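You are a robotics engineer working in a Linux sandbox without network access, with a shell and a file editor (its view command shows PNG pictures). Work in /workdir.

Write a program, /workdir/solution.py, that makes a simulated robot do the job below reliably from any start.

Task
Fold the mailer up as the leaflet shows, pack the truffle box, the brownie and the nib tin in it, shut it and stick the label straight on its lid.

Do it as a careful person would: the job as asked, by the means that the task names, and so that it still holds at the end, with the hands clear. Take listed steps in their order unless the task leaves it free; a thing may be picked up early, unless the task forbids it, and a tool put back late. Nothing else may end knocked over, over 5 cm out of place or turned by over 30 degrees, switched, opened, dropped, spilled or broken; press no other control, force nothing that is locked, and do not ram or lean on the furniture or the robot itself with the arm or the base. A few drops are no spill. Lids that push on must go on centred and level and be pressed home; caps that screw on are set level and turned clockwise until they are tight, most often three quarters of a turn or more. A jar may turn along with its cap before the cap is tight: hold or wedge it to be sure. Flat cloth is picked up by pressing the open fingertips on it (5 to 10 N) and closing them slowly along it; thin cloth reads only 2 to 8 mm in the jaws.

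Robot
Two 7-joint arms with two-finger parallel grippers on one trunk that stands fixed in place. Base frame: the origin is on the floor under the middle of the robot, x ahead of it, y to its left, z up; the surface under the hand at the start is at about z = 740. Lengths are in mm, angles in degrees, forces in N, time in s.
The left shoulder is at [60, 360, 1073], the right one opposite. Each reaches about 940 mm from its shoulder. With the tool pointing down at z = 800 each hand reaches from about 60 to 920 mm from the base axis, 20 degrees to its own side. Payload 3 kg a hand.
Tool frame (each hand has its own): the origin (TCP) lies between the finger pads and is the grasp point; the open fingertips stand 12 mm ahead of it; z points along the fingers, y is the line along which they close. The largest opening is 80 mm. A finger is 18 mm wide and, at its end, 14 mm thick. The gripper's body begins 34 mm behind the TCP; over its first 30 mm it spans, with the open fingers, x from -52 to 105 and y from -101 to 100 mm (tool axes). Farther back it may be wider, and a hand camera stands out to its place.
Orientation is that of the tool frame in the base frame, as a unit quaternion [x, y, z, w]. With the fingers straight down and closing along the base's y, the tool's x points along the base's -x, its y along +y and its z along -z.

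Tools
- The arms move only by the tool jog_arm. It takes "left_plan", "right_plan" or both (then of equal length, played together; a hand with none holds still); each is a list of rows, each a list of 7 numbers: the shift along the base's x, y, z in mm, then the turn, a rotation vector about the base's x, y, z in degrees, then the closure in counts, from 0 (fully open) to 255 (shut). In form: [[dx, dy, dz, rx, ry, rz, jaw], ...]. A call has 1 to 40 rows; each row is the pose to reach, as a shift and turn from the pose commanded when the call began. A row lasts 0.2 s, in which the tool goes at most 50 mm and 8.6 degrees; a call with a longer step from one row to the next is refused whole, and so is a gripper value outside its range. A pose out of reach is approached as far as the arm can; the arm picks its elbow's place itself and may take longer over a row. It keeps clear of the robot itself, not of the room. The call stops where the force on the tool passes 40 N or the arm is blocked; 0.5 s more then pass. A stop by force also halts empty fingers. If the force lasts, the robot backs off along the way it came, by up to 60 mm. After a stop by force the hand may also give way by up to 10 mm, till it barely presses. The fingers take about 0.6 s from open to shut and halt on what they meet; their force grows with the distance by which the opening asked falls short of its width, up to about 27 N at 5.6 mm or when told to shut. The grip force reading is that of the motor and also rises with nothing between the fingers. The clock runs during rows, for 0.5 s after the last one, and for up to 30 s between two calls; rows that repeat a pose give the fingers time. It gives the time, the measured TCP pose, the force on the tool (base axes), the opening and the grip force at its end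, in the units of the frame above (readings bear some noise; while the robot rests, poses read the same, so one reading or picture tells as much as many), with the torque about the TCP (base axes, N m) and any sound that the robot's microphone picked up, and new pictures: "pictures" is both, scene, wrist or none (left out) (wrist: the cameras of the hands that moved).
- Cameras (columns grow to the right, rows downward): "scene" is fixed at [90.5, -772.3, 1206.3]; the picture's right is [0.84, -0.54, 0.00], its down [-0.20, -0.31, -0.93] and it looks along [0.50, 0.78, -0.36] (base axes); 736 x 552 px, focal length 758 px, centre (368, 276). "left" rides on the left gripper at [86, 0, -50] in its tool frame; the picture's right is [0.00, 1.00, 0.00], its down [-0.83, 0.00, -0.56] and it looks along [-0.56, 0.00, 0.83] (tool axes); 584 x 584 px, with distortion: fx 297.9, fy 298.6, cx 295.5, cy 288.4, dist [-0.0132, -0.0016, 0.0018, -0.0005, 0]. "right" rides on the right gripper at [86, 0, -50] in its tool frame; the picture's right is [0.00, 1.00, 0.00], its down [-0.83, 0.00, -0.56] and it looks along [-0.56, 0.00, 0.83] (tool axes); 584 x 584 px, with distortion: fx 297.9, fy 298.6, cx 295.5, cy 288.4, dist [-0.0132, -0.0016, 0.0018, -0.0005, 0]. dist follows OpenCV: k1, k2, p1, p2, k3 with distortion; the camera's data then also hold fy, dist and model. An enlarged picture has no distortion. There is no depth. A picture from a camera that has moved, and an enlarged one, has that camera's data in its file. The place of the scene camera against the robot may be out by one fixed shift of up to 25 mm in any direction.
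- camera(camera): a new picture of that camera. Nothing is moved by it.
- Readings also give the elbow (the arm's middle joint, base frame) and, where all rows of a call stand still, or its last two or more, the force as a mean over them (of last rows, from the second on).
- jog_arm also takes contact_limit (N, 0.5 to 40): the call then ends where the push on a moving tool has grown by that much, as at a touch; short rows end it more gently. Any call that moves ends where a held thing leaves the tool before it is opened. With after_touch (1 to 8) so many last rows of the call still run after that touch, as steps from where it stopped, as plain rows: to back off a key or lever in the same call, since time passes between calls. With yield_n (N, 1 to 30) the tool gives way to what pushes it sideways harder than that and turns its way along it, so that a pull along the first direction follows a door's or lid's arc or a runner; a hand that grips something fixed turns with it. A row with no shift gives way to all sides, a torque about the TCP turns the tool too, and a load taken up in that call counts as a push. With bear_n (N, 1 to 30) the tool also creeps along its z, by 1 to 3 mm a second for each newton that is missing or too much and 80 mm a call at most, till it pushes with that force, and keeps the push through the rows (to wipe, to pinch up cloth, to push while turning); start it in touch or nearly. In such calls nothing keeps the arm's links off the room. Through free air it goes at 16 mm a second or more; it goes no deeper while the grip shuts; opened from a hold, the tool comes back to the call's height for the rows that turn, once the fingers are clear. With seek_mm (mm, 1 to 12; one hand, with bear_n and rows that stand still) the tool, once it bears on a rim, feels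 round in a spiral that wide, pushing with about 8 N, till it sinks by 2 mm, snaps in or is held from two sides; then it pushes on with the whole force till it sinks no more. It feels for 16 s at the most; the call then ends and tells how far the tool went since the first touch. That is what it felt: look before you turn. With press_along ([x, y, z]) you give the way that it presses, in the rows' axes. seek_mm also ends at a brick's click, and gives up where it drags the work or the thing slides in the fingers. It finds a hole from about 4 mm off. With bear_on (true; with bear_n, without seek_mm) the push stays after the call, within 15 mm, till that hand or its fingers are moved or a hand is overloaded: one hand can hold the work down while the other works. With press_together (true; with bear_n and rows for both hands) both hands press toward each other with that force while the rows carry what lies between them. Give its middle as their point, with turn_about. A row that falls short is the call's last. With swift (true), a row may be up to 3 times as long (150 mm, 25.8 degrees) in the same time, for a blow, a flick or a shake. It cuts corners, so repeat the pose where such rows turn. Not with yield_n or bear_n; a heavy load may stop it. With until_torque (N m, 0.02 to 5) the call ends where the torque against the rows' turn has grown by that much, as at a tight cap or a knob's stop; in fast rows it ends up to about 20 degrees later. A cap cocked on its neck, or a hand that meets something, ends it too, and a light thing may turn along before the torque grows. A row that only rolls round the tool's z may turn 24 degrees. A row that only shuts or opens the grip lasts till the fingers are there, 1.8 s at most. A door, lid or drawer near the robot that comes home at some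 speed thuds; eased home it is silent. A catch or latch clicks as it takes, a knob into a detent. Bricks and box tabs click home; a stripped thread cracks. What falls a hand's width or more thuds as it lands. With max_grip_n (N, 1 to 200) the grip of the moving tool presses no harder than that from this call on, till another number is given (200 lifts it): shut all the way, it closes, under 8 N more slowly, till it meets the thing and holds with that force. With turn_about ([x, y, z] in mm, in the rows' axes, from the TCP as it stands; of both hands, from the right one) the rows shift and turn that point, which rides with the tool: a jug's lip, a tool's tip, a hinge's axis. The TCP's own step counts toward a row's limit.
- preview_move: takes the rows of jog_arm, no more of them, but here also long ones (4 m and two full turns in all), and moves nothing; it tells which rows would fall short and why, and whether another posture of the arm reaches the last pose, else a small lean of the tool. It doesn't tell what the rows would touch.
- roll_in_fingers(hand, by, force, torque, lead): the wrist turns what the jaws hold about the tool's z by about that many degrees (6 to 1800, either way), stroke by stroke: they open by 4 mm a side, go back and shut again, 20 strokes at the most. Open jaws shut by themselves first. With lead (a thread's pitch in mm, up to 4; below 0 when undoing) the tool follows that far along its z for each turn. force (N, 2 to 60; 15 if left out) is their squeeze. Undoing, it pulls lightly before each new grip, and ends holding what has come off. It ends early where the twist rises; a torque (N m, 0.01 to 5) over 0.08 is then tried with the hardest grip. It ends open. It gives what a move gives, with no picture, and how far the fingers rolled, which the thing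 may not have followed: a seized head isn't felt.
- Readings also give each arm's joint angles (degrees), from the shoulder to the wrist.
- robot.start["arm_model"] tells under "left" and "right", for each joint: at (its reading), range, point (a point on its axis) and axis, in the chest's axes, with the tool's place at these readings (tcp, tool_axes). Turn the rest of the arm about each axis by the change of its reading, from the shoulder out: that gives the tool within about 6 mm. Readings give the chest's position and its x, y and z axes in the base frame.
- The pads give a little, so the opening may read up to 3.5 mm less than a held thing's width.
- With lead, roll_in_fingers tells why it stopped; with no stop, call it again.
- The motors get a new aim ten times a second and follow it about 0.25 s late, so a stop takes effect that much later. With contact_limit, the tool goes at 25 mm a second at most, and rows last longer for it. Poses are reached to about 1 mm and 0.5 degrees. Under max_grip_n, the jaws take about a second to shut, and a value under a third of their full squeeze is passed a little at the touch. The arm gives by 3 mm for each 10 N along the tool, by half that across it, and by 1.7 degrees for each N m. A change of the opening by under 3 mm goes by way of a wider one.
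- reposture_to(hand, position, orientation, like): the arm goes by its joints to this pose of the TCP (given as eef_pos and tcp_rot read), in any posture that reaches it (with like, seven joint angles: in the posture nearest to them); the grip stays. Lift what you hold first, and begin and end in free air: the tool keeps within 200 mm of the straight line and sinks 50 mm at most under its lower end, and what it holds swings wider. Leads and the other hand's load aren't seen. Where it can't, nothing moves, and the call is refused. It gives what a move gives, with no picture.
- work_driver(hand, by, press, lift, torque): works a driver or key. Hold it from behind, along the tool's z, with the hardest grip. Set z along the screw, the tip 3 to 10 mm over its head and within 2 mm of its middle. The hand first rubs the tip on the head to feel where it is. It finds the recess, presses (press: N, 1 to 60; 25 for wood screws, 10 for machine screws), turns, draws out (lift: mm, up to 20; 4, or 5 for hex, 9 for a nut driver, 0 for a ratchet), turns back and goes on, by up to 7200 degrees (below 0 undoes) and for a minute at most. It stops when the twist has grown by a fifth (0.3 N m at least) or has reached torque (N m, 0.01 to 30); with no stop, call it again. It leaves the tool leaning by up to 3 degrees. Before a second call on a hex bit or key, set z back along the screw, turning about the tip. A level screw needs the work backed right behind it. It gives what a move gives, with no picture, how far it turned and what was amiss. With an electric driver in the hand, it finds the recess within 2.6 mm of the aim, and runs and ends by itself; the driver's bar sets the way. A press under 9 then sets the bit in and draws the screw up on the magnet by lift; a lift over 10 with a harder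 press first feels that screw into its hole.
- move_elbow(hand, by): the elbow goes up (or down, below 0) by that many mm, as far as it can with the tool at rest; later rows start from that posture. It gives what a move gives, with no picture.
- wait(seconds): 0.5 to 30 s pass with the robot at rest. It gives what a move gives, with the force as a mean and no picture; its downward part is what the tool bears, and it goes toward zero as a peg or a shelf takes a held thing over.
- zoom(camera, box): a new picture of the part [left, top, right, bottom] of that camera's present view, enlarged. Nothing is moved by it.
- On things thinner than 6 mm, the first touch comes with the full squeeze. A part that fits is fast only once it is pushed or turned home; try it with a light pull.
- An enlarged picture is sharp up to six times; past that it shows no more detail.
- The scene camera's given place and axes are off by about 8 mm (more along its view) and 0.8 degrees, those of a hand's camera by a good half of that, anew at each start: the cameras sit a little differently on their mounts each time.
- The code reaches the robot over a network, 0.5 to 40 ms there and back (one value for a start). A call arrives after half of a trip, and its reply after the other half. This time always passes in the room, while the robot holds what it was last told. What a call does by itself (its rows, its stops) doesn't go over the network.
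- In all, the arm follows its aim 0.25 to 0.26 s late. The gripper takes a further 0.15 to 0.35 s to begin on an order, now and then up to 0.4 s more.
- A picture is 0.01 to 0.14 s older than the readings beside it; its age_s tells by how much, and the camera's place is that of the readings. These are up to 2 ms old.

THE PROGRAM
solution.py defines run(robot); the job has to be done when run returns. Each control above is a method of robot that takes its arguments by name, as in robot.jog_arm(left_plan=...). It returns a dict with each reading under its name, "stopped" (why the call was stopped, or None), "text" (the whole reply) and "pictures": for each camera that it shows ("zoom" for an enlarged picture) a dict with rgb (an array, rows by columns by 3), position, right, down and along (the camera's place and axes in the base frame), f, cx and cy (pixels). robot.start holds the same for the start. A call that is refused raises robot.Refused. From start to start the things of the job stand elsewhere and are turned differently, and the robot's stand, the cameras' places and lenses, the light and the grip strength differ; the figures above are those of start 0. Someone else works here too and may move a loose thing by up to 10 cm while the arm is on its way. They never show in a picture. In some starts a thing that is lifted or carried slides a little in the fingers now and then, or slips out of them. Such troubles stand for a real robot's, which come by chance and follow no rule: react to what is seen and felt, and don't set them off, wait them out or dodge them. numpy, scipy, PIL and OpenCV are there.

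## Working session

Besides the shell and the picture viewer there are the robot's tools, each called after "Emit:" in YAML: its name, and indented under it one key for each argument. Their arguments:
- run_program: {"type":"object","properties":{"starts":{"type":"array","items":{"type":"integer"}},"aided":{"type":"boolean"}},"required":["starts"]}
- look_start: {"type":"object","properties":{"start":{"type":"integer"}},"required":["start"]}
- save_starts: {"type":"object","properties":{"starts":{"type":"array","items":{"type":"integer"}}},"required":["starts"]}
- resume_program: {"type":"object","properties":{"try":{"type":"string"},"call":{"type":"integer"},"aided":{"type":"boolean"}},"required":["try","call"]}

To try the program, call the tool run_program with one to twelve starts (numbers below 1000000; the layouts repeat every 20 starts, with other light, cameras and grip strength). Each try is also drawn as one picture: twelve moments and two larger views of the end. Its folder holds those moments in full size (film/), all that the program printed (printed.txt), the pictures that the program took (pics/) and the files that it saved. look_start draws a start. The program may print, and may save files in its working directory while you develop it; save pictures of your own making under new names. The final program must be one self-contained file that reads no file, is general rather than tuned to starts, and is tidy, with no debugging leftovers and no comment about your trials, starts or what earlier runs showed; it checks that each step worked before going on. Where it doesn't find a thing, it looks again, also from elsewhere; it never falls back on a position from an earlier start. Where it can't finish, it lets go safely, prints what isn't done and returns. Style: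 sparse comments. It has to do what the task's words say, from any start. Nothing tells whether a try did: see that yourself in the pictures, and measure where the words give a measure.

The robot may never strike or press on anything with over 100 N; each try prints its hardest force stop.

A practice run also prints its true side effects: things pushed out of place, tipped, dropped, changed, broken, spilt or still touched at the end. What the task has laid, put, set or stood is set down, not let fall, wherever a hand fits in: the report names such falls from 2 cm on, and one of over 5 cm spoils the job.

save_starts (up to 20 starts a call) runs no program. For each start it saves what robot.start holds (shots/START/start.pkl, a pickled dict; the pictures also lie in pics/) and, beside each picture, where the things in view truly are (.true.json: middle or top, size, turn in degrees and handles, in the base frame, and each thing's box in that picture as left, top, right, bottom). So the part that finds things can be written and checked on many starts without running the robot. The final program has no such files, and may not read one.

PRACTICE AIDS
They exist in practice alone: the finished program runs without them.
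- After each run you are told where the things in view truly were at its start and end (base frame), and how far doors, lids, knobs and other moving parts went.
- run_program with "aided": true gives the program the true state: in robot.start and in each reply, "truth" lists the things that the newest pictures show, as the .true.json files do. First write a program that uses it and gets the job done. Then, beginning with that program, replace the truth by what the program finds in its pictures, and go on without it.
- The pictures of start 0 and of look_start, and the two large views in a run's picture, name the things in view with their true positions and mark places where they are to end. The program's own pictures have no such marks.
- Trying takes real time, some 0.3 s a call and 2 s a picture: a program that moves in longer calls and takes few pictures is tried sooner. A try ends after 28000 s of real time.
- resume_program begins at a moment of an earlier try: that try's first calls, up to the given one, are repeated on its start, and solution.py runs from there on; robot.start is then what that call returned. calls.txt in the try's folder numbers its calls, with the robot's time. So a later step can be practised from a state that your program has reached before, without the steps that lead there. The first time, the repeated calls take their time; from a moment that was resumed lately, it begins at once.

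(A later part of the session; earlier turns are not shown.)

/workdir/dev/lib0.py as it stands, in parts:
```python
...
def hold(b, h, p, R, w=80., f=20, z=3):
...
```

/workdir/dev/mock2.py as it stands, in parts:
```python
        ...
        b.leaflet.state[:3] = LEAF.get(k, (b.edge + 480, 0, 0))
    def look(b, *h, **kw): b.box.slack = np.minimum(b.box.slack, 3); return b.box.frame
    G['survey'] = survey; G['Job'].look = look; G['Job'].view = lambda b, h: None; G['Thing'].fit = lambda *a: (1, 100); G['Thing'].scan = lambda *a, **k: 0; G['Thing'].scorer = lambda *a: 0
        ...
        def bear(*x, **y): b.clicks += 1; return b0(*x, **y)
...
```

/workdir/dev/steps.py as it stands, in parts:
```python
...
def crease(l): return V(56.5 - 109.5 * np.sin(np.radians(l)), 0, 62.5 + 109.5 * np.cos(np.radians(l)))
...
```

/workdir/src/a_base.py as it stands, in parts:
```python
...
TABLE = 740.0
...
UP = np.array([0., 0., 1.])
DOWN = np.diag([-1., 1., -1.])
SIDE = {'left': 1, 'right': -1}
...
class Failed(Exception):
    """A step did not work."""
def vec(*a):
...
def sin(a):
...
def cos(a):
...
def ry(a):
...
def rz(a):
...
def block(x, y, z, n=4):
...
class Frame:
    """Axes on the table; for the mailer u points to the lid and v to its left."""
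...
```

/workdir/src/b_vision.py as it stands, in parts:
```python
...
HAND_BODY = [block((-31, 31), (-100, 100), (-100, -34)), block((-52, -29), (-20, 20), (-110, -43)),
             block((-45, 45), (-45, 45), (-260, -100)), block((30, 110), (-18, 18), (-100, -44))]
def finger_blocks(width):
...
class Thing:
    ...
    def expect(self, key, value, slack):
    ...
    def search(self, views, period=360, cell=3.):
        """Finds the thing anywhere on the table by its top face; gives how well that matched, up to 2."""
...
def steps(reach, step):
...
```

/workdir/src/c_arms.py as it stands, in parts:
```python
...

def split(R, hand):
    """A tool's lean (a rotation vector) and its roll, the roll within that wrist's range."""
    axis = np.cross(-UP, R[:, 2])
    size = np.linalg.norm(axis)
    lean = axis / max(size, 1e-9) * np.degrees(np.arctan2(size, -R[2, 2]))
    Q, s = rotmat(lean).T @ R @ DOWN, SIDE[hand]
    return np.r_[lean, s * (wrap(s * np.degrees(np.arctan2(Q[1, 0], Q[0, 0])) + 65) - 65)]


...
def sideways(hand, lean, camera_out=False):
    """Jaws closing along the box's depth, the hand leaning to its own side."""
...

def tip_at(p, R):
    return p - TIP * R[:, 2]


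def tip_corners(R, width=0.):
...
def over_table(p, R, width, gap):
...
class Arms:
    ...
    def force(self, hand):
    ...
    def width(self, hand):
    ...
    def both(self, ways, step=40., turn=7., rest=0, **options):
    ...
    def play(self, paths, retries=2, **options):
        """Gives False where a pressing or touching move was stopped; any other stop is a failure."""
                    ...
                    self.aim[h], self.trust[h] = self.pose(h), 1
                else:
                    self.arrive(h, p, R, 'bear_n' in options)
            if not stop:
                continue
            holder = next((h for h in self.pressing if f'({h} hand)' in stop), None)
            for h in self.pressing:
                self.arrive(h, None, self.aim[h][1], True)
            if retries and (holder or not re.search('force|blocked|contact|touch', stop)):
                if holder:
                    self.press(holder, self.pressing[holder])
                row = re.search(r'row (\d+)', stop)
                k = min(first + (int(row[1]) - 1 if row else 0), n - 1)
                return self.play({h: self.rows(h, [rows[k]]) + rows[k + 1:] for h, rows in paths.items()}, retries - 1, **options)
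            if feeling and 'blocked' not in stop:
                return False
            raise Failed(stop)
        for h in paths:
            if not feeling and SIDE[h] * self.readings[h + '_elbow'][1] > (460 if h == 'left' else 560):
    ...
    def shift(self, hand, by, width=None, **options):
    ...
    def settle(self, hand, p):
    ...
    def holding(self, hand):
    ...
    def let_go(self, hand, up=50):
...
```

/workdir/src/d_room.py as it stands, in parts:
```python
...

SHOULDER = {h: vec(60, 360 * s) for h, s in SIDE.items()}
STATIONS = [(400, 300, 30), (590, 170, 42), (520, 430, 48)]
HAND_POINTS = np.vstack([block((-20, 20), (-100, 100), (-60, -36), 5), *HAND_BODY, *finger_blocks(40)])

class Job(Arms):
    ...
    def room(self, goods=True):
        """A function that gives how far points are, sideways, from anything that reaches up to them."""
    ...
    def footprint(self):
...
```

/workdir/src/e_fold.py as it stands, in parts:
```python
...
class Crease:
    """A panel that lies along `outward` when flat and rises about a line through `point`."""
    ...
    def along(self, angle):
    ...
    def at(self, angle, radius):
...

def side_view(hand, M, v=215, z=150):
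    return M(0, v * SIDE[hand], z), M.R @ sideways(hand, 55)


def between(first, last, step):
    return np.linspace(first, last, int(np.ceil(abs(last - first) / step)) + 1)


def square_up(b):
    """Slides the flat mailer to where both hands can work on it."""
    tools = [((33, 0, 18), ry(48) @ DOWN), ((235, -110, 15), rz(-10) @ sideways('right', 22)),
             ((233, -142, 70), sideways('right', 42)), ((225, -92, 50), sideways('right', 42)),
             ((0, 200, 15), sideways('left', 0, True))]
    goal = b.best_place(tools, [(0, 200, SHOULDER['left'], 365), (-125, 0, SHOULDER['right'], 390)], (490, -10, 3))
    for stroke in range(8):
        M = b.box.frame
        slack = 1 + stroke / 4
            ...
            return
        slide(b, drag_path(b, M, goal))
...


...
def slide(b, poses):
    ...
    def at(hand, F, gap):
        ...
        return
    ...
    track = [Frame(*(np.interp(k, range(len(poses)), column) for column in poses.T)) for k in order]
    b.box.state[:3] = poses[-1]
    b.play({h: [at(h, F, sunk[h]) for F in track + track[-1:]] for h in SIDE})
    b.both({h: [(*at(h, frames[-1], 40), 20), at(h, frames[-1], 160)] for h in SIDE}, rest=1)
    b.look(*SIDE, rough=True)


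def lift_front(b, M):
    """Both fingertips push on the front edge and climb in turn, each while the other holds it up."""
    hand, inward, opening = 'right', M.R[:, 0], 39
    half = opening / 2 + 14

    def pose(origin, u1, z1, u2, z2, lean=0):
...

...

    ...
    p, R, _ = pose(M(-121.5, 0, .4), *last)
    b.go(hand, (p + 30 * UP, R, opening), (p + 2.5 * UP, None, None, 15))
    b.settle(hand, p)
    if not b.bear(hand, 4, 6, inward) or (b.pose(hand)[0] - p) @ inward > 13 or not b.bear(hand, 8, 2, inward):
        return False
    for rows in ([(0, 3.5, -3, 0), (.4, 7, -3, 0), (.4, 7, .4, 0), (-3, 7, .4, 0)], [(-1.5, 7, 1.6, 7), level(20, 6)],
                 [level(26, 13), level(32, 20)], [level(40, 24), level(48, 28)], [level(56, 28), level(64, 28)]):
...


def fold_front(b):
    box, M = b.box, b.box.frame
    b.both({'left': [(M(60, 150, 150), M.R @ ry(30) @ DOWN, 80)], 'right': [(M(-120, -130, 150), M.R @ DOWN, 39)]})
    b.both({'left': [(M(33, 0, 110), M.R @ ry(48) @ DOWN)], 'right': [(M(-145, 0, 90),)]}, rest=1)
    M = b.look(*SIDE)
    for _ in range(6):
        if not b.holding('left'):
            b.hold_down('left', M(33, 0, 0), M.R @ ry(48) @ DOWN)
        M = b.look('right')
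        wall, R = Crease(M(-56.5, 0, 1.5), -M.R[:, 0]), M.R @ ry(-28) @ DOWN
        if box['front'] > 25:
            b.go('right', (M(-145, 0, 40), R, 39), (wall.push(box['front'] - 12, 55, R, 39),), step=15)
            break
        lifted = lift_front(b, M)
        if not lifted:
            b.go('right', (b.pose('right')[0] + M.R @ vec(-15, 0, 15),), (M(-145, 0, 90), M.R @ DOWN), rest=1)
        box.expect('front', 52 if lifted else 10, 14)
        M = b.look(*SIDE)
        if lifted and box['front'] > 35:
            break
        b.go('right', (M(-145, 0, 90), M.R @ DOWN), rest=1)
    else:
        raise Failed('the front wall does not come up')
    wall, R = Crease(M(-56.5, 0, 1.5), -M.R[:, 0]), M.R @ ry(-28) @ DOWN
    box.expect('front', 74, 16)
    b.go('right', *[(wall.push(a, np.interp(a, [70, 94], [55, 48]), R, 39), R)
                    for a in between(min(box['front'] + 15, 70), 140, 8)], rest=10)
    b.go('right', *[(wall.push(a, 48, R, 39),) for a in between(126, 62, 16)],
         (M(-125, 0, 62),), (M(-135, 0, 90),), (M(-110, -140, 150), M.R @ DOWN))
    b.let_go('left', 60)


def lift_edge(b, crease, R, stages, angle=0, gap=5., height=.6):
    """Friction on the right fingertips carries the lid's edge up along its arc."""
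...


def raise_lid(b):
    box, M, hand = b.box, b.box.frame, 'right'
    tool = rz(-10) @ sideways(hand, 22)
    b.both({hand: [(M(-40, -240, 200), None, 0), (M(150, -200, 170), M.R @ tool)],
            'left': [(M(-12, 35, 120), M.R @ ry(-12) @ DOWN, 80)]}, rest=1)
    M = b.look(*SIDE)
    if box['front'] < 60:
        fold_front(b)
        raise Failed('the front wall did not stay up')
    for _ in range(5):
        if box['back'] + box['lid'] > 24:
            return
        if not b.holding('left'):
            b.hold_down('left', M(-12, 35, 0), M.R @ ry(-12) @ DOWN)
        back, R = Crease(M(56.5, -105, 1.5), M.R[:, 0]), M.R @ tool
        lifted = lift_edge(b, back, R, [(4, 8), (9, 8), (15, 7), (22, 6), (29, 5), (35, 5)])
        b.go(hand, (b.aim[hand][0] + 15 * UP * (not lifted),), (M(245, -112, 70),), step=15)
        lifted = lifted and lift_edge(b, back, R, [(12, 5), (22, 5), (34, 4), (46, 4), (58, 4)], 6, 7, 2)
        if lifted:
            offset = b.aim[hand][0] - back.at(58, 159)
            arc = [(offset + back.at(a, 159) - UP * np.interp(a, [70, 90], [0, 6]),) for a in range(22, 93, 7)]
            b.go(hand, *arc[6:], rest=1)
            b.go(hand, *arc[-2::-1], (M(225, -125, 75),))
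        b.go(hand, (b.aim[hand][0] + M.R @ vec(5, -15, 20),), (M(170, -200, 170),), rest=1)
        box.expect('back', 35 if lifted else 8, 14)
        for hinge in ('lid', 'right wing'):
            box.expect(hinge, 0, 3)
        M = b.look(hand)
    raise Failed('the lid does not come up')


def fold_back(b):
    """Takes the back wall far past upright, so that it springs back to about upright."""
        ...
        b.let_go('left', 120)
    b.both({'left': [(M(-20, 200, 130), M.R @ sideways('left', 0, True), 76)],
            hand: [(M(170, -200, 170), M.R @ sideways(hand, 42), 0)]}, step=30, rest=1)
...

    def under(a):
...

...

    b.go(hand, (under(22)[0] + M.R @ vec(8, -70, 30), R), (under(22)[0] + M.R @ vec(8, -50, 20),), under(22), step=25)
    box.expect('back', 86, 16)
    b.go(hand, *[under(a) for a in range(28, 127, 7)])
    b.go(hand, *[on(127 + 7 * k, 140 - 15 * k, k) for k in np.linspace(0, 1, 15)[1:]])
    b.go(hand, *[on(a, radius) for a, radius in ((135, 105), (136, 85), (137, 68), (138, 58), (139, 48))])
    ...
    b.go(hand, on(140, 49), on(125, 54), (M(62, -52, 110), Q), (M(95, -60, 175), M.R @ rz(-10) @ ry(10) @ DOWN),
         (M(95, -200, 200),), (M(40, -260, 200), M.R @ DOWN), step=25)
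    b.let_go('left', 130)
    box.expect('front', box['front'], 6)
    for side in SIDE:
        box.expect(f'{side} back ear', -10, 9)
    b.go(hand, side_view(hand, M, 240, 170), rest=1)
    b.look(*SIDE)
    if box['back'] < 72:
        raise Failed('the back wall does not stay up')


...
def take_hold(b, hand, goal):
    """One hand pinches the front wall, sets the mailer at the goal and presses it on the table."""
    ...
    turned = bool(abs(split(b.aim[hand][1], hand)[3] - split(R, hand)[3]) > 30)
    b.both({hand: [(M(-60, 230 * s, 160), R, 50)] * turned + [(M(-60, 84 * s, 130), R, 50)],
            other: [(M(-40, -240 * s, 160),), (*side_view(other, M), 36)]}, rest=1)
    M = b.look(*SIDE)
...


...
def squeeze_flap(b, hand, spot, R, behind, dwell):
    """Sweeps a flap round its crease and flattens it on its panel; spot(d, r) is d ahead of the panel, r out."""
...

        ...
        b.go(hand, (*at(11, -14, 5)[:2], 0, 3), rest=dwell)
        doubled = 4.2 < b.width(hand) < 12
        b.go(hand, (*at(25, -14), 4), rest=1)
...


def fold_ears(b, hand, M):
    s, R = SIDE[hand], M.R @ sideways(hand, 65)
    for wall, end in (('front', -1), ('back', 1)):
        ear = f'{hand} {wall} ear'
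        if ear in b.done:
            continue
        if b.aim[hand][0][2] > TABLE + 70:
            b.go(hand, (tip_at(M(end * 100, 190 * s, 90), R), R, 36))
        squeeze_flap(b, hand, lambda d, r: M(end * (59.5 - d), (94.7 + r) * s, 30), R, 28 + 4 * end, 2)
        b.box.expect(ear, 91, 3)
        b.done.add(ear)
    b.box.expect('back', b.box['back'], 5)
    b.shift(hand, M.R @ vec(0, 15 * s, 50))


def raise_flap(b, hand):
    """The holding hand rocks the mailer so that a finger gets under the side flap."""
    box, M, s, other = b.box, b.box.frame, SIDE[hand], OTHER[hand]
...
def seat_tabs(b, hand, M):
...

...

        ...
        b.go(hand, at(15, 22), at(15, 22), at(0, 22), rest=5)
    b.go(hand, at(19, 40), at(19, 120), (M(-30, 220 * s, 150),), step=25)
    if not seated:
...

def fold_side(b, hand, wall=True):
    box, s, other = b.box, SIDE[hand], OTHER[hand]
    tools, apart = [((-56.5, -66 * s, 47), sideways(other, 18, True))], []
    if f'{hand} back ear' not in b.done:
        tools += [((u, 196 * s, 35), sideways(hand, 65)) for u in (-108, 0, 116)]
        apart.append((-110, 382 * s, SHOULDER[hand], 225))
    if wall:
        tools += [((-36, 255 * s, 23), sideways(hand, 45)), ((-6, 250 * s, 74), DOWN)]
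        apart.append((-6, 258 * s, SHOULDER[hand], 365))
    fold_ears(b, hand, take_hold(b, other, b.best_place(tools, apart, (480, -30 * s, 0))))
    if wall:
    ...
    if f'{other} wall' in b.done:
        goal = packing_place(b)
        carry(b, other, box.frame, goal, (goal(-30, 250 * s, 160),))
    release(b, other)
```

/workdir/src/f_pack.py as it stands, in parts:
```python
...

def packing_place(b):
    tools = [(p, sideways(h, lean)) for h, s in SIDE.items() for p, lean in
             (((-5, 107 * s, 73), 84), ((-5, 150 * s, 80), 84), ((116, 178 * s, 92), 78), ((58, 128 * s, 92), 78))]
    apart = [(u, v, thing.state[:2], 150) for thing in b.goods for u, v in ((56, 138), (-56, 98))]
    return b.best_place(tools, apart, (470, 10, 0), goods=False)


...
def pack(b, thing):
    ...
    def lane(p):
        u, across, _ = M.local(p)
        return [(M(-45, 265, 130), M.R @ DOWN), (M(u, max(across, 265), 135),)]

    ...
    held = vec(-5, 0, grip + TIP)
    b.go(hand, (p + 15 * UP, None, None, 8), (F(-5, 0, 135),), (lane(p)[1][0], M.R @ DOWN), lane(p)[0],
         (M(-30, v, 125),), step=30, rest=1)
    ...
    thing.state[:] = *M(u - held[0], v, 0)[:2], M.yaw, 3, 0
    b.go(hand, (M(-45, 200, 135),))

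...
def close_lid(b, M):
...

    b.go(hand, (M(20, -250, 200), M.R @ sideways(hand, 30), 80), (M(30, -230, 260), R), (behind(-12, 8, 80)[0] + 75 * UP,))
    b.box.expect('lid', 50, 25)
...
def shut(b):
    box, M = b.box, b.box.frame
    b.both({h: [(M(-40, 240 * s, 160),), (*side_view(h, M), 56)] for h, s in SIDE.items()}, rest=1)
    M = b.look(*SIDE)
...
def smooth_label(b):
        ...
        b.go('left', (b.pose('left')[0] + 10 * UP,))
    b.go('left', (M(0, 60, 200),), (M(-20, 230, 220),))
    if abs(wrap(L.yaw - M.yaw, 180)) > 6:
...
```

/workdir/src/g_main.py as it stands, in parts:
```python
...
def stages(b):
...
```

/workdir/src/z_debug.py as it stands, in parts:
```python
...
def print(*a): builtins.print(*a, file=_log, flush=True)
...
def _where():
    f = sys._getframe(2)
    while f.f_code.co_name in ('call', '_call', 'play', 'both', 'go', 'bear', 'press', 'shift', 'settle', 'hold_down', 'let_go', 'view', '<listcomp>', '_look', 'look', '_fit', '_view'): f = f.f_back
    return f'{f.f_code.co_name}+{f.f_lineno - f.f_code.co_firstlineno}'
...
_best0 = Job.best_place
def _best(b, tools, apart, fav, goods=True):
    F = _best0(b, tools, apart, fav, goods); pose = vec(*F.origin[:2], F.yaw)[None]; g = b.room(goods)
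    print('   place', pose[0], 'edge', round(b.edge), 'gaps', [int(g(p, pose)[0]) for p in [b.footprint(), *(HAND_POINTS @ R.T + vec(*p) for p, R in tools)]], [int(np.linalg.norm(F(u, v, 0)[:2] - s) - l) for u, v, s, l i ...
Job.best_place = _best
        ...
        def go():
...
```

View /workdir/pics/m1.png

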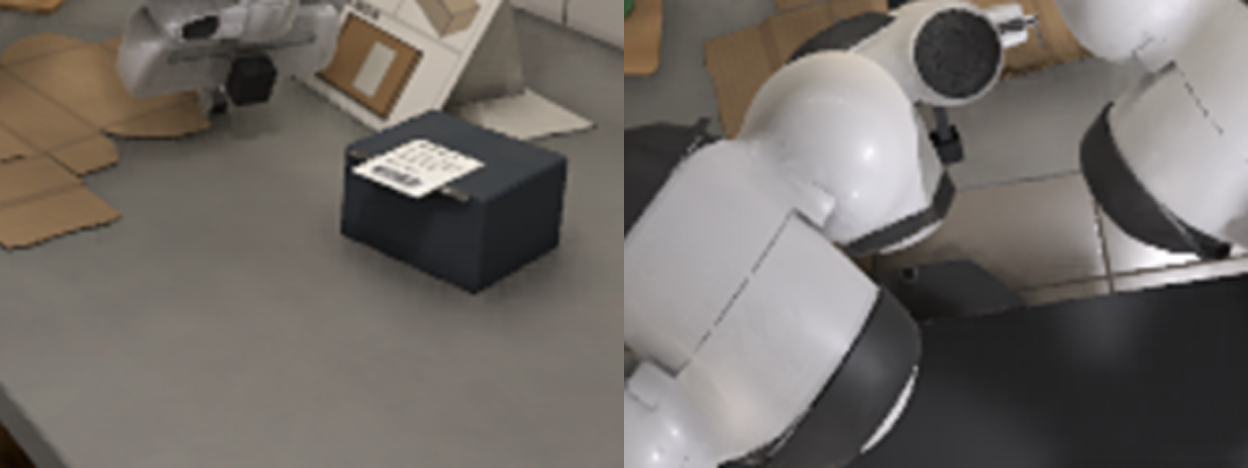

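```bash
cd /workdir; cat dev/ed.py; cat > /tmp/e1.py <<'E'
import re
def sub(f, a, b, n=1):
    f = '/workdir/src/' + f; s = open(f).read(); assert s.count(a) >= 1 and (n == 0 or s.count(a) == n), (f, a, s.count(a)); open(f, 'w').write(s.replace(a, b))
def fun(f, name, new):
    """replace a whole def"""
    f = '/workdir/src/' + f; s = open(f).read(); m = re.search(r'^( *)def ' + name + r'\(.*\n(?:(?:\1 .*)?\n)*', s, re.M); assert m, name
    tail = re.search(r'\n*$', m[0])[0]
    open(f, 'w').write(s[:m.start()] + (new.strip('\n') + tail if new else '') + s[m.end():])
E
cp /tmp/e1.py dev/ed2.py; cd dev; python3 - <<'E'
from ed2 import *
A, D, F, P = 'c_arms.py', 'd_room.py', 'e_fold.py', 'f_pack.py'
sub(A, '''def tip_at(p, R):''', '''def stretch(hand, p, axis):
    """How far the wrist is from the shoulder with the tool at p pointing along axis, the elbow up."""
    wrist = p - 207 * axis - SHOULDER[hand]
    forearm = 325 * UP - wrist
    forearm -= (forearm * axis).sum(-1, keepdims=True) * axis
    return np.linalg.norm(wrist + 88 * forearm / np.linalg.norm(forearm, axis=-1, keepdims=True), axis=-1)


def at_ease(hand, p, R):
    """The pose, moved ahead as far as is needed to keep the arm from folding up."""
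    while stretch(hand, p, R[:, 2]) < FOLDED:
        p = p + vec(5, 0, 0)
    return p, R


def tip_at(p, R):''')
sub(A, '''def split(R, hand):''', '''SHOULDER = {h: vec(60, 360 * s, 1073) for h, s in SIDE.items()}
FOLDED, STRETCHED = 290, 680


def split(R, hand):''')
sub(A, '''            if retries and (holder or not re.search('force|blocked|contact|touch', stop)):
                if holder:
                    self.press(holder, self.pressing[holder])''', '''            if retries and (holder and not feeling or not re.search('force|blocked|contact|touch', stop)):
                if holder:
                    self.press(holder, *self.pressing[holder])''')
fun(A, 'settle', '''
    def skim(self, hand, p, R, width):
        """Comes down to a pose whose fingertips are just off the table."""
        self.go(hand, (p + 30 * UP, R, width), (p + 2.5 * UP, None, None, 15))
        for _ in range(3):
            error = p[2] - self.pose(hand)[0][2]
            if self.force(hand)[2] > 2.5:
                return self.shift(hand, (.3 + .3 * self.force(hand)[2]) * UP)
            if abs(error) > .3:
                self.shift(hand, error * UP, rest=1)
''')
fun(A, 'press', '''
    def feel(self, hand, along, reach):
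        """Creeps on until something is met; gives whether that happened within reach."""
        start = self.pose(hand)[0]
        for rows in (6, 3, 3, 3, 3, 3):
            if not self.bear(hand, 5, rows, along) or (self.pose(hand)[0] - start) @ along > reach:
                return False
            if self.force(hand) @ along < -3.3:
                return True
        return False

    def press(self, hand, force, along=-UP):
        self.bear(hand, 4.5, 5)
        if force > 14:
            self.bear(hand, 11, 2, along)
        self.bear(hand, force, 4, along)
        self.pressing[hand] = force, along
''')
fun(A, 'hold_down', '''
    def hold_down(self, hand, p, R, width=80., pull=0.):
        """Pins the card to the table, pulling a little against the push that is to come."""
        q = over_table(p, R, width, 3)
        self.go(hand, (q + 40 * UP, R, width), (q + 4 * UP, None, None, 20))
        self.press(hand, 19.5, pull - UP)
''')
sub(D, '''SHOULDER = {h: vec(60, 360 * s) for h, s in SIDE.items()}
''', '')
sub(D, '''HAND_POINTS = np.vstack([block((-20, 20), (-100, 100), (-60, -36), 5), *HAND_BODY, *finger_blocks(40)])''',
'''HAND_POINTS = np.vstack([*(block((-x, x), (y - 25, y + 25), z, 3) for y in (-75, -25, 25, 75)
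                           for x, z in ((20, (-60, -36)), (31, (-100, -64)))),
                         *HAND_BODY[1:], block((-45, 45), (-45, 45), (-230, -125)), *finger_blocks(40)])''')
fun(D, 'best_place', '''
    def best_place(self, tools, favourite, shun=()):
        """Where these poses (hand, place, orientation) have room and are in reach; shun keeps points off spots."""
        points = np.vstack([HAND_POINTS @ R.T + vec(*p) for _, p, R in tools])
        points = points[points[:, 2] < 230]
        points = points[np.unique(np.int32(points // (14, 14, 14)), axis=0, return_index=True)[1]]
        poses = np.stack(np.meshgrid(np.arange(self.edge + 72, 640, 12), steps(216, 12), steps(20, 5)), -1).reshape(-1, 3)
        c, s, gaps, here = cos(poses[:, 2]), sin(poses[:, 2]), self.room(not shun), self.box.state[:3]

        def turned(u, v, z):
            return np.c_[c * u - s * v, s * u + c * v, np.full_like(c, z)]

        def lack(value, least, scale):
            return (np.maximum(least - value, 0) / scale) ** 2

        origins = np.c_[poses[:, :2], np.full_like(c, TABLE)]
        cost = (((poses - favourite) / (45, 90, 7)) ** 2).sum(1)
        cost += lack(gaps(points, poses), 24, 3) + lack(gaps(self.footprint(), poses), 16, 2)
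        cost += lack(poses[:, 0], self.edge + 72 + 80 * np.abs(s), 3)
        for k in (.25, .5, .75) if self.box['back'] > 45 else ():
            cost += lack(gaps(self.footprint(), here + k * (poses - here)), 5, 3)
        reach = np.array([stretch(hand, origins + turned(*p), turned(*R[:, 2])) for hand, p, R in tools])
        cost += lack(reach.min(0), FOLDED, 7) + lack(STRETCHED, reach.max(0), 7)
        for u, v, spot, least in shun:
            cost += lack(np.linalg.norm((origins + turned(u, v, 0))[:, :2] - spot, axis=1), least, 8)
        return Frame(*poses[cost.argmin()])
''')
fun(F, 'side_view', '''
def side_view(hand, M, v=215, z=150):
    return at_ease(hand, M(0, v * SIDE[hand], z), M.R @ sideways(hand, 55))


def beside(b, hand, M, u, v=240, z=160, R=None):
    """A pose in the free air on the hand's own side of the mailer."""
    return at_ease(hand, M(u, v * SIDE[hand], z), b.aim[hand][1] if R is None else R)
''')
sub(F, '''    tools = [((33, 0, 18), ry(48) @ DOWN), ((235, -110, 15), rz(-10) @ sideways('right', 22)),
             ((233, -142, 70), sideways('right', 42)), ((225, -92, 50), sideways('right', 42)),
             ((0, 200, 15), sideways('left', 0, True))]
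    goal = b.best_place(tools, [(0, 200, SHOULDER['left'], 365), (-125, 0, SHOULDER['right'], 390)], (490, -10, 3))''',
'''    tools = [('left', (33, 0, 18), ry(48) @ DOWN), ('left', (0, 200, 15), sideways('left', 0, True)),
             ('right', (-125, 0, 13), DOWN), ('right', (235, -110, 15), rz(-10) @ sideways('right', 22)),
             ('right', (233, -142, 55), sideways('right', 42)), ('right', (228, -92, 35), sideways('right', 42))]
    goal = b.best_place(tools, (490, -10, 3))''')
sub(F, '''    b.box.state[:3] = poses[-1]
    b.play({h: [at(h, F, sunk[h]) for F in track + track[-1:]] for h in SIDE})
    b.both({h: [(*at(h, frames[-1], 40), 20), at(h, frames[-1], 160)] for h in SIDE}, rest=1)
''', '''    try:
        b.play({h: [at(h, F, sunk[h]) for F in track + track[-1:]] for h in SIDE})
    except Failed as trouble:
        print(f'The slide was cut short: {trouble}')
    end = min(track, key=lambda F: sum(np.linalg.norm(at(h, F, 0)[0] - b.pose(h)[0]) for h in SIDE))
    b.box.state[:3] = *end.origin[:2], end.yaw
    b.both({h: [(*at(h, end, 40), 20), at(h, end, 160)] for h in SIDE}, rest=1)
''')
sub(F, '''    b.go(hand, (p + 30 * UP, R, opening), (p + 2.5 * UP, None, None, 15))
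    b.settle(hand, p)
    if not b.bear(hand, 4, 6, inward) or (b.pose(hand)[0] - p) @ inward > 13 or not b.bear(hand, 8, 2, inward):
        return False
''', '''    b.skim(hand, p, R, opening)
    if not (b.feel(hand, inward, 14) and b.bear(hand, 8, 2, inward)):
        return False
    b.box.state[:2] += ((b.pose(hand)[0] - p) @ inward - 4.5) * inward[:2]
''')
fun(F, 'fold_front', '''
def fold_front(b):
    box, M = b.box, b.box.frame
    b.both({'left': [(M(60, 150, 150), M.R @ ry(30) @ DOWN, 80)],
            'right': [(*at_ease('right', M(-120, -130, 150), M.R @ DOWN), 39)]})
    for _ in range(6):
        b.both({'left': [(M(33, 0, 110), M.R @ ry(48) @ DOWN)], 'right': [(M(-145, 0, 90), M.R @ DOWN)]}, rest=1)
        M = b.look(*SIDE)
        b.hold_down('left', M(33, 0, 0), M.R @ ry(48) @ DOWN, pull=-.3 * M.R[:, 0])
        M = b.look('right', slack=2)
        if box['front'] > 25:
            wall, R = Crease(M(-56.5, 0, 1.5), -M.R[:, 0]), M.R @ ry(-28) @ DOWN
            b.go('right', (M(-145, 0, 40), R, 39), (wall.push(box['front'] - 12, 55, R, 39),), step=15)
            break
        if lift_front(b, M):
            box.expect('front', 52, 14)
            M = b.look('right', slack=.3)
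            if box['front'] > 35:
                break
        box.expect('front', 8, 10)
        b.go('right', (b.pose('right')[0] + M.R @ vec(-15, 0, 15),))
        b.let_go('left', 30)
    else:
        raise Failed('the front wall does not come up')
    wall, R = Crease(M(-56.5, 0, 1.5), -M.R[:, 0]), M.R @ ry(-28) @ DOWN
    arc = between(min(box['front'] + 15, 70), 140, 8)
    box.expect('front', 75, 12)
    b.go('right', *[(wall.push(a, np.interp(a, [70, 94], [55, 48]), R, 39), R) for a in arc], rest=10)
    b.go('right', *[(wall.push(a, 48, R, 39),) for a in between(126, 62, 16)],
         (M(-125, 0, 62),), (M(-135, 0, 90),), at_ease('right', M(-110, -140, 150), M.R @ DOWN))
    b.let_go('left', 60)
''')
fun(F, 'lift_edge', '''
def lift_edge(b, crease, R, angle, stages):
    """Friction on the right fingertips carries the lid's edge up along its arc."""
    hand, radius, corners = 'right', 159, tip_corners(R)
    low = corners[corners[:, 2] < corners[:, 2].min() + .5]
    low = low[low @ crease.outward < (low @ crease.outward).min() + .5].mean(0)
    p = crease.at(angle, radius) + 6 * crease.outward - low
    p[2] = max(TABLE + .6 - low[2], p[2] - 14)
    b.skim(hand, p, R, 0)
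    if not (b.feel(hand, -crease.outward, 16) and b.bear(hand, stages[0][1], 2, -crease.outward)):
        return False
    for goal, push in stages:
        if goal < angle + 3:
            continue
        p, rise = b.aim[hand][0], crease.at(goal, radius) - crease.at(angle, radius)
        borne = b.play({hand: [(p + rise * k, R, 0) for k in (.5, 1, 1)]},
                       bear_n=push, press_along=list(-crease.along((goal + angle) / 2)))
        angle = goal
        if not borne or b.force(hand) @ crease.along(angle) < 1.8:
            return False
    return True


def lid_rise(box):
    return box['back'] + .62 * box['lid']
''')
fun(F, 'raise_lid', '''
def raise_lid(b):
    """A first lift leaves the lid's edge a little off the table, where a second one gets a better hold."""
    box, M, hand = b.box, b.box.frame, 'right'
    tool = rz(-10) @ sideways(hand, 22)
    b.both({hand: [(*beside(b, hand, M, -40, z=200), 0), (M(170, -200, 170), M.R @ tool)],
            'left': [(M(-12, 35, 120), M.R @ ry(-12) @ DOWN, 80)]}, rest=1)
    M = b.look(*SIDE)
    for _ in range(7):
        angle = lid_rise(box)
        if angle > 17:
            return
        if not b.holding('left'):
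            b.hold_down('left', M(-12, 35, 0), M.R @ ry(-12) @ DOWN, pull=.1 * M.R[:, 0])
        back, R = Crease(M(56.5, -105, 1.5), M.R[:, 0]), M.R @ tool
        b.go(hand, (M(240, -120, 90), R))
        if angle < 2.5:
            lift_edge(b, back, R, 0, [(4, 8), (9, 8), (15, 7), (22, 6), (29, 5), (35, 5)])
            box.expect('back', 5, 4)
        elif lift_edge(b, back, R, angle, [(12, 5), (22, 5), (34, 4), (46, 4), (56, 4)]):
            offset = b.aim[hand][0] - back.at(56, 159)
            b.go(hand, *[(offset + back.at(a, 159),) for a in (62, 68, 74)], rest=10)
            b.go(hand, *[(offset + back.at(a, 159),) for a in (66, 58, 50, 43)])
            box.expect('back', 25, 10)
        else:
            box.expect('back', 12, 10)
        b.go(hand, (b.aim[hand][0] + M.R @ vec(14, -5, 8),), (b.aim[hand][0] + M.R @ vec(20, -50, 30),),
             (M(170, -200, 170),), rest=1)
        box.expect('lid', 0, 2)
        M = b.look(hand, slack=3)
    raise Failed('the lid does not come up')
''')
sub(F, '''    b.both({'left': [(M(-20, 200, 130), M.R @ sideways('left', 0, True), 76)],''', '''    b.both({'left': [(*beside(b, 'left', M, -20, 200, 130, M.R @ sideways('left', 0, True)), 76)],''')
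sub(F, '''    b.go(hand, (under(22)[0] + M.R @ vec(8, -70, 30), R), (under(22)[0] + M.R @ vec(8, -50, 20),), under(22), step=25)
    box.expect('back', 86, 16)
    b.go(hand, *[under(a) for a in range(28, 127, 7)])
''', '''    first = np.clip(lid_rise(box) - 7, 11, 22)
    p = under(first)[0]
    b.go(hand, (p + M.R @ vec(8, -70, 45), R), (p + M.R @ vec(8, -50, 20),), (p,), step=25)
    box.expect('back', 86, 16)
    b.go(hand, *[under(a) for a in between(first + 6, 126, 7)])
''')
sub(F, '''         (M(95, -200, 200),), (M(40, -260, 200), M.R @ DOWN), step=25)
    b.let_go('left', 130)
''', '''         (M(95, -200, 200),), beside(b, hand, M, 40, 260, 200, M.R @ DOWN), step=25)
    b.let_go('left', 40)
''')
sub(F, '''    b.go(hand, side_view(hand, M, 240, 170), rest=1)
    b.look(*SIDE)
    if box['back'] < 72:''', '''    b.both({hand: [side_view(hand, M, 240, 170)], 'left': [beside(b, 'left', M, 0, 215, 150)]}, rest=1)
    b.look(*SIDE)
    if box['back'] < 72:''')
sub(F, '''    b.both({hand: [(M(-60, 230 * s, 160), R, 50)] * turned + [(M(-60, 84 * s, 130), R, 50)],
            other: [(M(-40, -240 * s, 160),), (*side_view(other, M), 36)]}, rest=1)''',
'''    b.both({hand: [(*beside(b, hand, M, -60, R=R), 50)] * turned + [(M(-56, 84 * s, 130), R, 50)],
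            other: [beside(b, other, M, -40), (*side_view(other, M), 36)]}, rest=1)''')
sub(F, '4.2 < b.width(hand) < 12', '3.2 < b.width(hand) < 12')
sub(F, '''(M(-30, 220 * s, 150),), step=25)''', '''beside(b, hand, M, -30, 220, 150), step=25)''')
sub(F, '''    tools, apart = [((-56.5, -66 * s, 47), sideways(other, 18, True))], []
    if f'{hand} back ear' not in b.done:
        tools += [((u, 196 * s, 35), sideways(hand, 65)) for u in (-108, 0, 116)]
        apart.append((-110, 382 * s, SHOULDER[hand], 225))
    if wall:
        tools += [((-36, 255 * s, 23), sideways(hand, 45)), ((-6, 250 * s, 74), DOWN)]
        apart.append((-6, 258 * s, SHOULDER[hand], 365))
    fold_ears(b, hand, take_hold(b, other, b.best_place(tools, apart, (480, -30 * s, 0))))''',
'''    tools = [(other, (-56.5, -66 * s, 47), sideways(other, 18, True)), (other, (-56.5, -84 * s, 130), sideways(other, 18, True))]
    if f'{hand} back ear' not in b.done:
        tools += [(hand, (u, v * s, 35), sideways(hand, 65))
                  for u, v in ((-108, 196), (-108, 139), (-58, 92), (0, 196), (116, 196), (116, 139), (85, 125), (58, 92))]
    if wall:
        tools += [(hand, (-36, v * s, z), sideways(hand, 45)) for v, z in ((255, 23), (220, 23), (234, 130))]
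        tools += [(hand, (-6, v * s, z), DOWN) for v, z in ((250, 74), (258, 142), (82, 30))]
    fold_ears(b, hand, take_hold(b, other, b.best_place(tools, (480, -30 * s, 0))))''')
sub(F, '''(goal(-30, 250 * s, 160),))''', '''beside(b, hand, goal, -30, 250))''')
fun(F, 'fold_ears', '''
def fold_ears(b, hand, M):
    s, R = SIDE[hand], M.R @ sideways(hand, 65)
    for wall, end in (('front', -1), ('back', 1)):
        ear = f'{hand} {wall} ear'
        if ear in b.done:
            continue
        if b.aim[hand][0][2] > TABLE + 70:
            b.go(hand, (tip_at(M(end * 100, 190 * s, 90), R), R, 36))
        b.box.expect(ear, 45, 22)
        squeeze_flap(b, hand, lambda d, r: M(end * (59.5 - d), (94.7 + r) * s, 30), R, 28 + 4 * end, 2)
        b.box.expect(ear, 91, 3)
        b.box.expect('back', b.box['back'], 5)
        b.done.add(ear)
    if b.aim[hand][0][2] < TABLE + 70:
        b.shift(hand, M.R @ vec(0, 15 * s, 50))
''')
fun(P, 'packing_place', '''
def packing_place(b):
    tools = [(h, (u, v * s, z), sideways(h, lean)) for h, s in SIDE.items() for u, v, z, lean in
             ((-5, 107, 73, 84), (-5, 187, 100, 84), (116, 178, 92, 78), (116, 128, 92, 78), (58, 90, 92, 78))]
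    return b.best_place(tools, (470, 10, 0), [(u, v, t.state[:2], 150) for t in b.goods for u, v in ((56, 138), (-56, 98))])
''')
sub(P, '''        return [(M(-45, 265, 130), M.R @ DOWN), (M(u, max(across, 265), 135),)]''', '''        return [beside(b, hand, M, -45, 265, 130, M.R @ DOWN), beside(b, hand, M, u, max(across, 265), 135, M.R @ DOWN)]''')
sub(P, '''(lane(p)[1][0], M.R @ DOWN), lane(p)[0],''', '''*lane(p)[::-1],''')
sub(P, '''    b.go(hand, (M(-45, 200, 135),))''', '''    b.go(hand, beside(b, hand, M, -45, 200, 135))''')
sub(P, '''[(M(-40, 240 * s, 160),), (*side_view(h, M), 56)] for h, s in SIDE.items()}''', '''[beside(b, h, M, -40), (*side_view(h, M), 56)] for h in SIDE}''')
sub(P, '''(M(20, -250, 200), M.R @ sideways(hand, 30), 80), (M(30, -230, 260), R),''', '''(*beside(b, hand, M, 20, 250, 200, M.R @ sideways(hand, 30)), 80), beside(b, hand, M, 30, 230, 260, R),
        ''')
sub(P, '''(M(-20, 230, 220),))''', '''beside(b, 'left', M, -20, 230, 220))''')
sub('z_debug.py', '''def _best(b, tools, apart, fav, goods=True):
    F = _best0(b, tools, apart, fav, goods); pose = vec(*F.origin[:2], F.yaw)[None]; g = b.room(goods)
    print('   place', pose[0], 'edge', round(b.edge), 'gaps', [int(g(p, pose)[0]) for p in [b.footprint(), *(HAND_POINTS @ R.T + vec(*p) for p, R in tools)]], [int(np.linalg.norm(F(u, v, 0)[:2] - s) - l) for u, v, s, l in apart][:3]); return F''',
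'''def _best(b, tools, fav, shun=()):
    F = _best0(b, tools, fav, shun); pose = vec(*F.origin[:2], F.yaw)[None]; g = b.room(not shun); r = [stretch(h, F(*p), F.R @ R[:, 2]) for h, p, R in tools]
    print('   place', pose[0].round().astype(int), 'edge', round(b.edge), 'card', int(g(b.footprint(), pose)[0]), 'hand', min((int(g(HAND_POINTS @ R.T + vec(*p), pose)[0]), i) for i, (h, p, R) in enumerate(tools)), 'reach', int(min(r)), int(max(r)), *(['shun', min(int(np.linalg.norm(F(u, v, 0)[:2] - s) - l) for u, v, s, l in shun)] if shun else [])); return F''')
sub('z_debug.py', "'settle', ", "'skim', 'feel', ")
E
cd ..; ./mk; cd dev; sed -i 's/b.box.slack = np.minimum(b.box.slack, 3); return b.box.frame/b.box.slack = np.minimum(b.box.slack, 3); return b.box.frame/' mock2.py; time FAST=1 python3 mock2.py 0 1 2 3 4 5 6 7 8 9 10 12 13 14 15 16 17 18 2>&1 | grep -v "hands': \(9\|10\|11\)}\|Done\|calls" | sed 's/ edge [0-9]*//; s/  */ /g' | tr -d '\n' | sed 's/---/\n/g; s/place/|/g; s/card/c/g; s/hand/h/g; s/reach/r/g'
```

```text
import re
def sub(name, new, f='steps.py'):
    s = open(f).read()
    m = re.search(r'^def %s\(.*?(?=^(def|class) |\Z)' % name, s, re.S | re.M)
    s = s[:m.start()] + new.lstrip('\n') + s[m.end():] if m else s + new.lstrip('\n')
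    open(f, 'w').write(s)
def rep(a, b, f='steps.py'):
    s = open(f).read(); assert a in s, a; open(f, 'w').write(s.replace(a, b))

 layout 0 | [376 -12 -5] c 24 h (28, 3) r 308 581 | [448 96 -5] c 23 h (23, 6) r 278 466 | [484 -84 0] c 31 h (28, 7) r 305 517 | [472 36 0] c 120 h (28, 2) r 308 435 | [460 48 0] c 112 h (28, 6) r 371 481 shun 11
 layout 1 | [410 -12 0] c 20 h (24, 3) r 321 599 | [482 156 0] c 22 h (24, 7) r 286 538 | [470 12 0] c 61 h (22, 6) r 293 488 | [482 120 0] c 117 h (30, 2) r 293 497 | [434 120 -5] c 151 h (28, 6) r 335 496 shun 48
 layout 2 | [424 -12 -5] c 24 h (20, 4) r 348 619 | [484 84 0] c 40 h (28, 6) r 305 517 | [460 204 5] c 67 h (19, 7) r 293 496 | [484 36 0] c 48 h (28, 2) r 319 445 | [448 24 0] c 86 h (24, 7) r 360 467 shun 4
 layout 3 | [462 -12 0] c 20 h (24, 3) r 366 642 | [438 72 -5] c 17 h (25, 6) r 261 450 | [ 486 -168 0] c 36 h (30, 6) r 288 546 | [474 24 0] c 109 h (51, 2) r 309 430 | [438 36 -5] c 124 h (26, 7) r 323 485 shun 24
 layout 4 | [476 -12 5] c 28 h (28, 3) r 363 643 | [464 60 20] c 21 h (19, 5) r 269 602 | [ 488 -144 0] c 59 h (25, 6) r 294 539 | [476 24 0] c 84 h (60, 2) r 311 432 | [452 24 5] c 101 h (24, 7) r 337 496 shun 1
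 layout 5 | [438 -48 0] c 16 h (29, 5) r 333 641 | [354 -24 0] c 12 h (4, 6) r 206 385 | [ 474 -144 -5] c 16 h (24, 6) r 270 551 | [474 48 0] c 36 h (28, 2) r 310 444 | [378 12 -5] c 95 h (19, 7) r 273 428 shun -11
 layout 6 | [474 -36 5] c 16 h (41, 5) r 356 654 | [426 96 -5] c 16 h (31, 6) r 259 447 | [474 -48 0] c 67 h (32, 6) r 300 500 | [474 24 0] c 95 h (39, 2) r 309 430 | [438 72 -5] c 107 h (23, 7) r 327 489 shun 6
 layout 7 | [478 -36 5] c 19 h (65, 1) r 359 657 | [466 48 0] c 20 h (26, 6) r 294 493 | [ 490 -168 0] c 31 h (24, 6) r 292 549 | [478 24 0] c 43 h (83, 2) r 313 433 | [454 -12 0] c 80 h (28, 7) r 365 471 shun -11
 layout 8 | [426 -12 0] c 52 h (24, 3) r 335 612 | [486 144 0] c 68 h (23, 6) r 292 537 | [474 -36 0] c 55 h (25, 6) r 298 498 | [474 24 0] c 98 h (32, 2) r 309 430 | [462 84 0] c 127 h (23, 7) r 376 491 shun 40
 layout 9 | [378 -48 0] c 24 h (16, 4) r 300 594 | [378 60 20] c 12 h (12, 5) r 202 523 | [426 -96 5] c 8 h (12, 5) r 258 447 | [474 72 0] c 32 h (23, 2) r 300 459 | [354 36 0] c 68 h (19, 7) r 281 386 shun -33
 layout 10 | [388 72 -5] c 40 h (24, 3) r 290 546 | [388 120 -20] c 11 h (11, 6) r 252 381 | [436 -12 -5] c 17 h (20, 6) r 287 485 | [472 144 -5] c 60 h (25, 2) r 290 502 | [376 144 0] c 112 h (22, 7) r 321 438 shun 5
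 layout 12 | [376 12 0] c 12 h (24, 3) r 283 558 | [ 328 -216 0] c 119 h (19, 7) r 240 425 | [460 -72 0] c 16 h (28, 5) r 288 493 | [472 72 -5] c 67 h (30, 2) r 288 453 | [352 60 0] c 95 h (25, 7) r 281 389 shun -16
 layout 13 | [426 -12 0] c 32 h (24, 3) r 335 612 | [450 84 10] c 20 h (19, 6) r 258 537 | [ 450 -120 -5] c 16 h (24, 6) r 253 523 | [462 48 0] c 56 h (24, 2) r 299 435 | [390 48 0] c 83 h (28, 7) r 311 419 shun -3
 layout 14 | [426 -12 0] c 52 h (24, 3) r 335 612 | [606 132 -20] c 35 h (8, 6) r 380 545 | [474 -60 0] c 16 h (36, 5) r 302 503 | [474 84 0] c 92 h (25, 2) r 296 467 | [390 72 0] c 116 h (23, 7) r 314 425 shun 4
 layout 15 | [476 -12 0] c 30 h (24, 3) r 378 653 | [ 440 -216 -15] c 39 h (5, 8) r 238 490 | [464 -60 0] c 17 h (23, 6) r 295 494 | [476 60 -5] c 83 h (23, 2) r 289 448 | [416 96 -10] c 102 h (26, 7) r 291 501 shun -7
 layout 16 | [414 -48 5] c 24 h (20, 4) r 311 611 | [ 354 -216 0] c 156 h (8, 7) r 254 440 | [ 486 -132 0] c 32 h (32, 6) r 294 533 | [474 24 0] c 80 h (36, 2) r 309 430 | [366 12 0] c 92 h (24, 7) r 291 392 shun -17
 layout 17 | [426 -12 0] c 52 h (24, 3) r 335 612 | [402 84 -5] c 12 h (12, 6) r 241 424 | [474 -36 0] c 43 h (44, 5) r 298 498 | [462 60 0] c 115 h (26, 2) r 294 443 | [414 84 -5] c 106 h (23, 7) r 310 470 shun 4
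 layout 18 | [464 12 5] c 64 h (24, 3) r 344 622 | [464 120 -5] c 19 h (23, 6) r 287 487 | [476 -36 0] c 116 h (56, 6) r 300 500 | [476 24 0] c 135 h (96, 2) r 311 432 | [464 72 0] c 137 h (25, 7) r 376 490 shun 34
real	6m13.083s
user	4m2.711s
sys	1m51.910s
```

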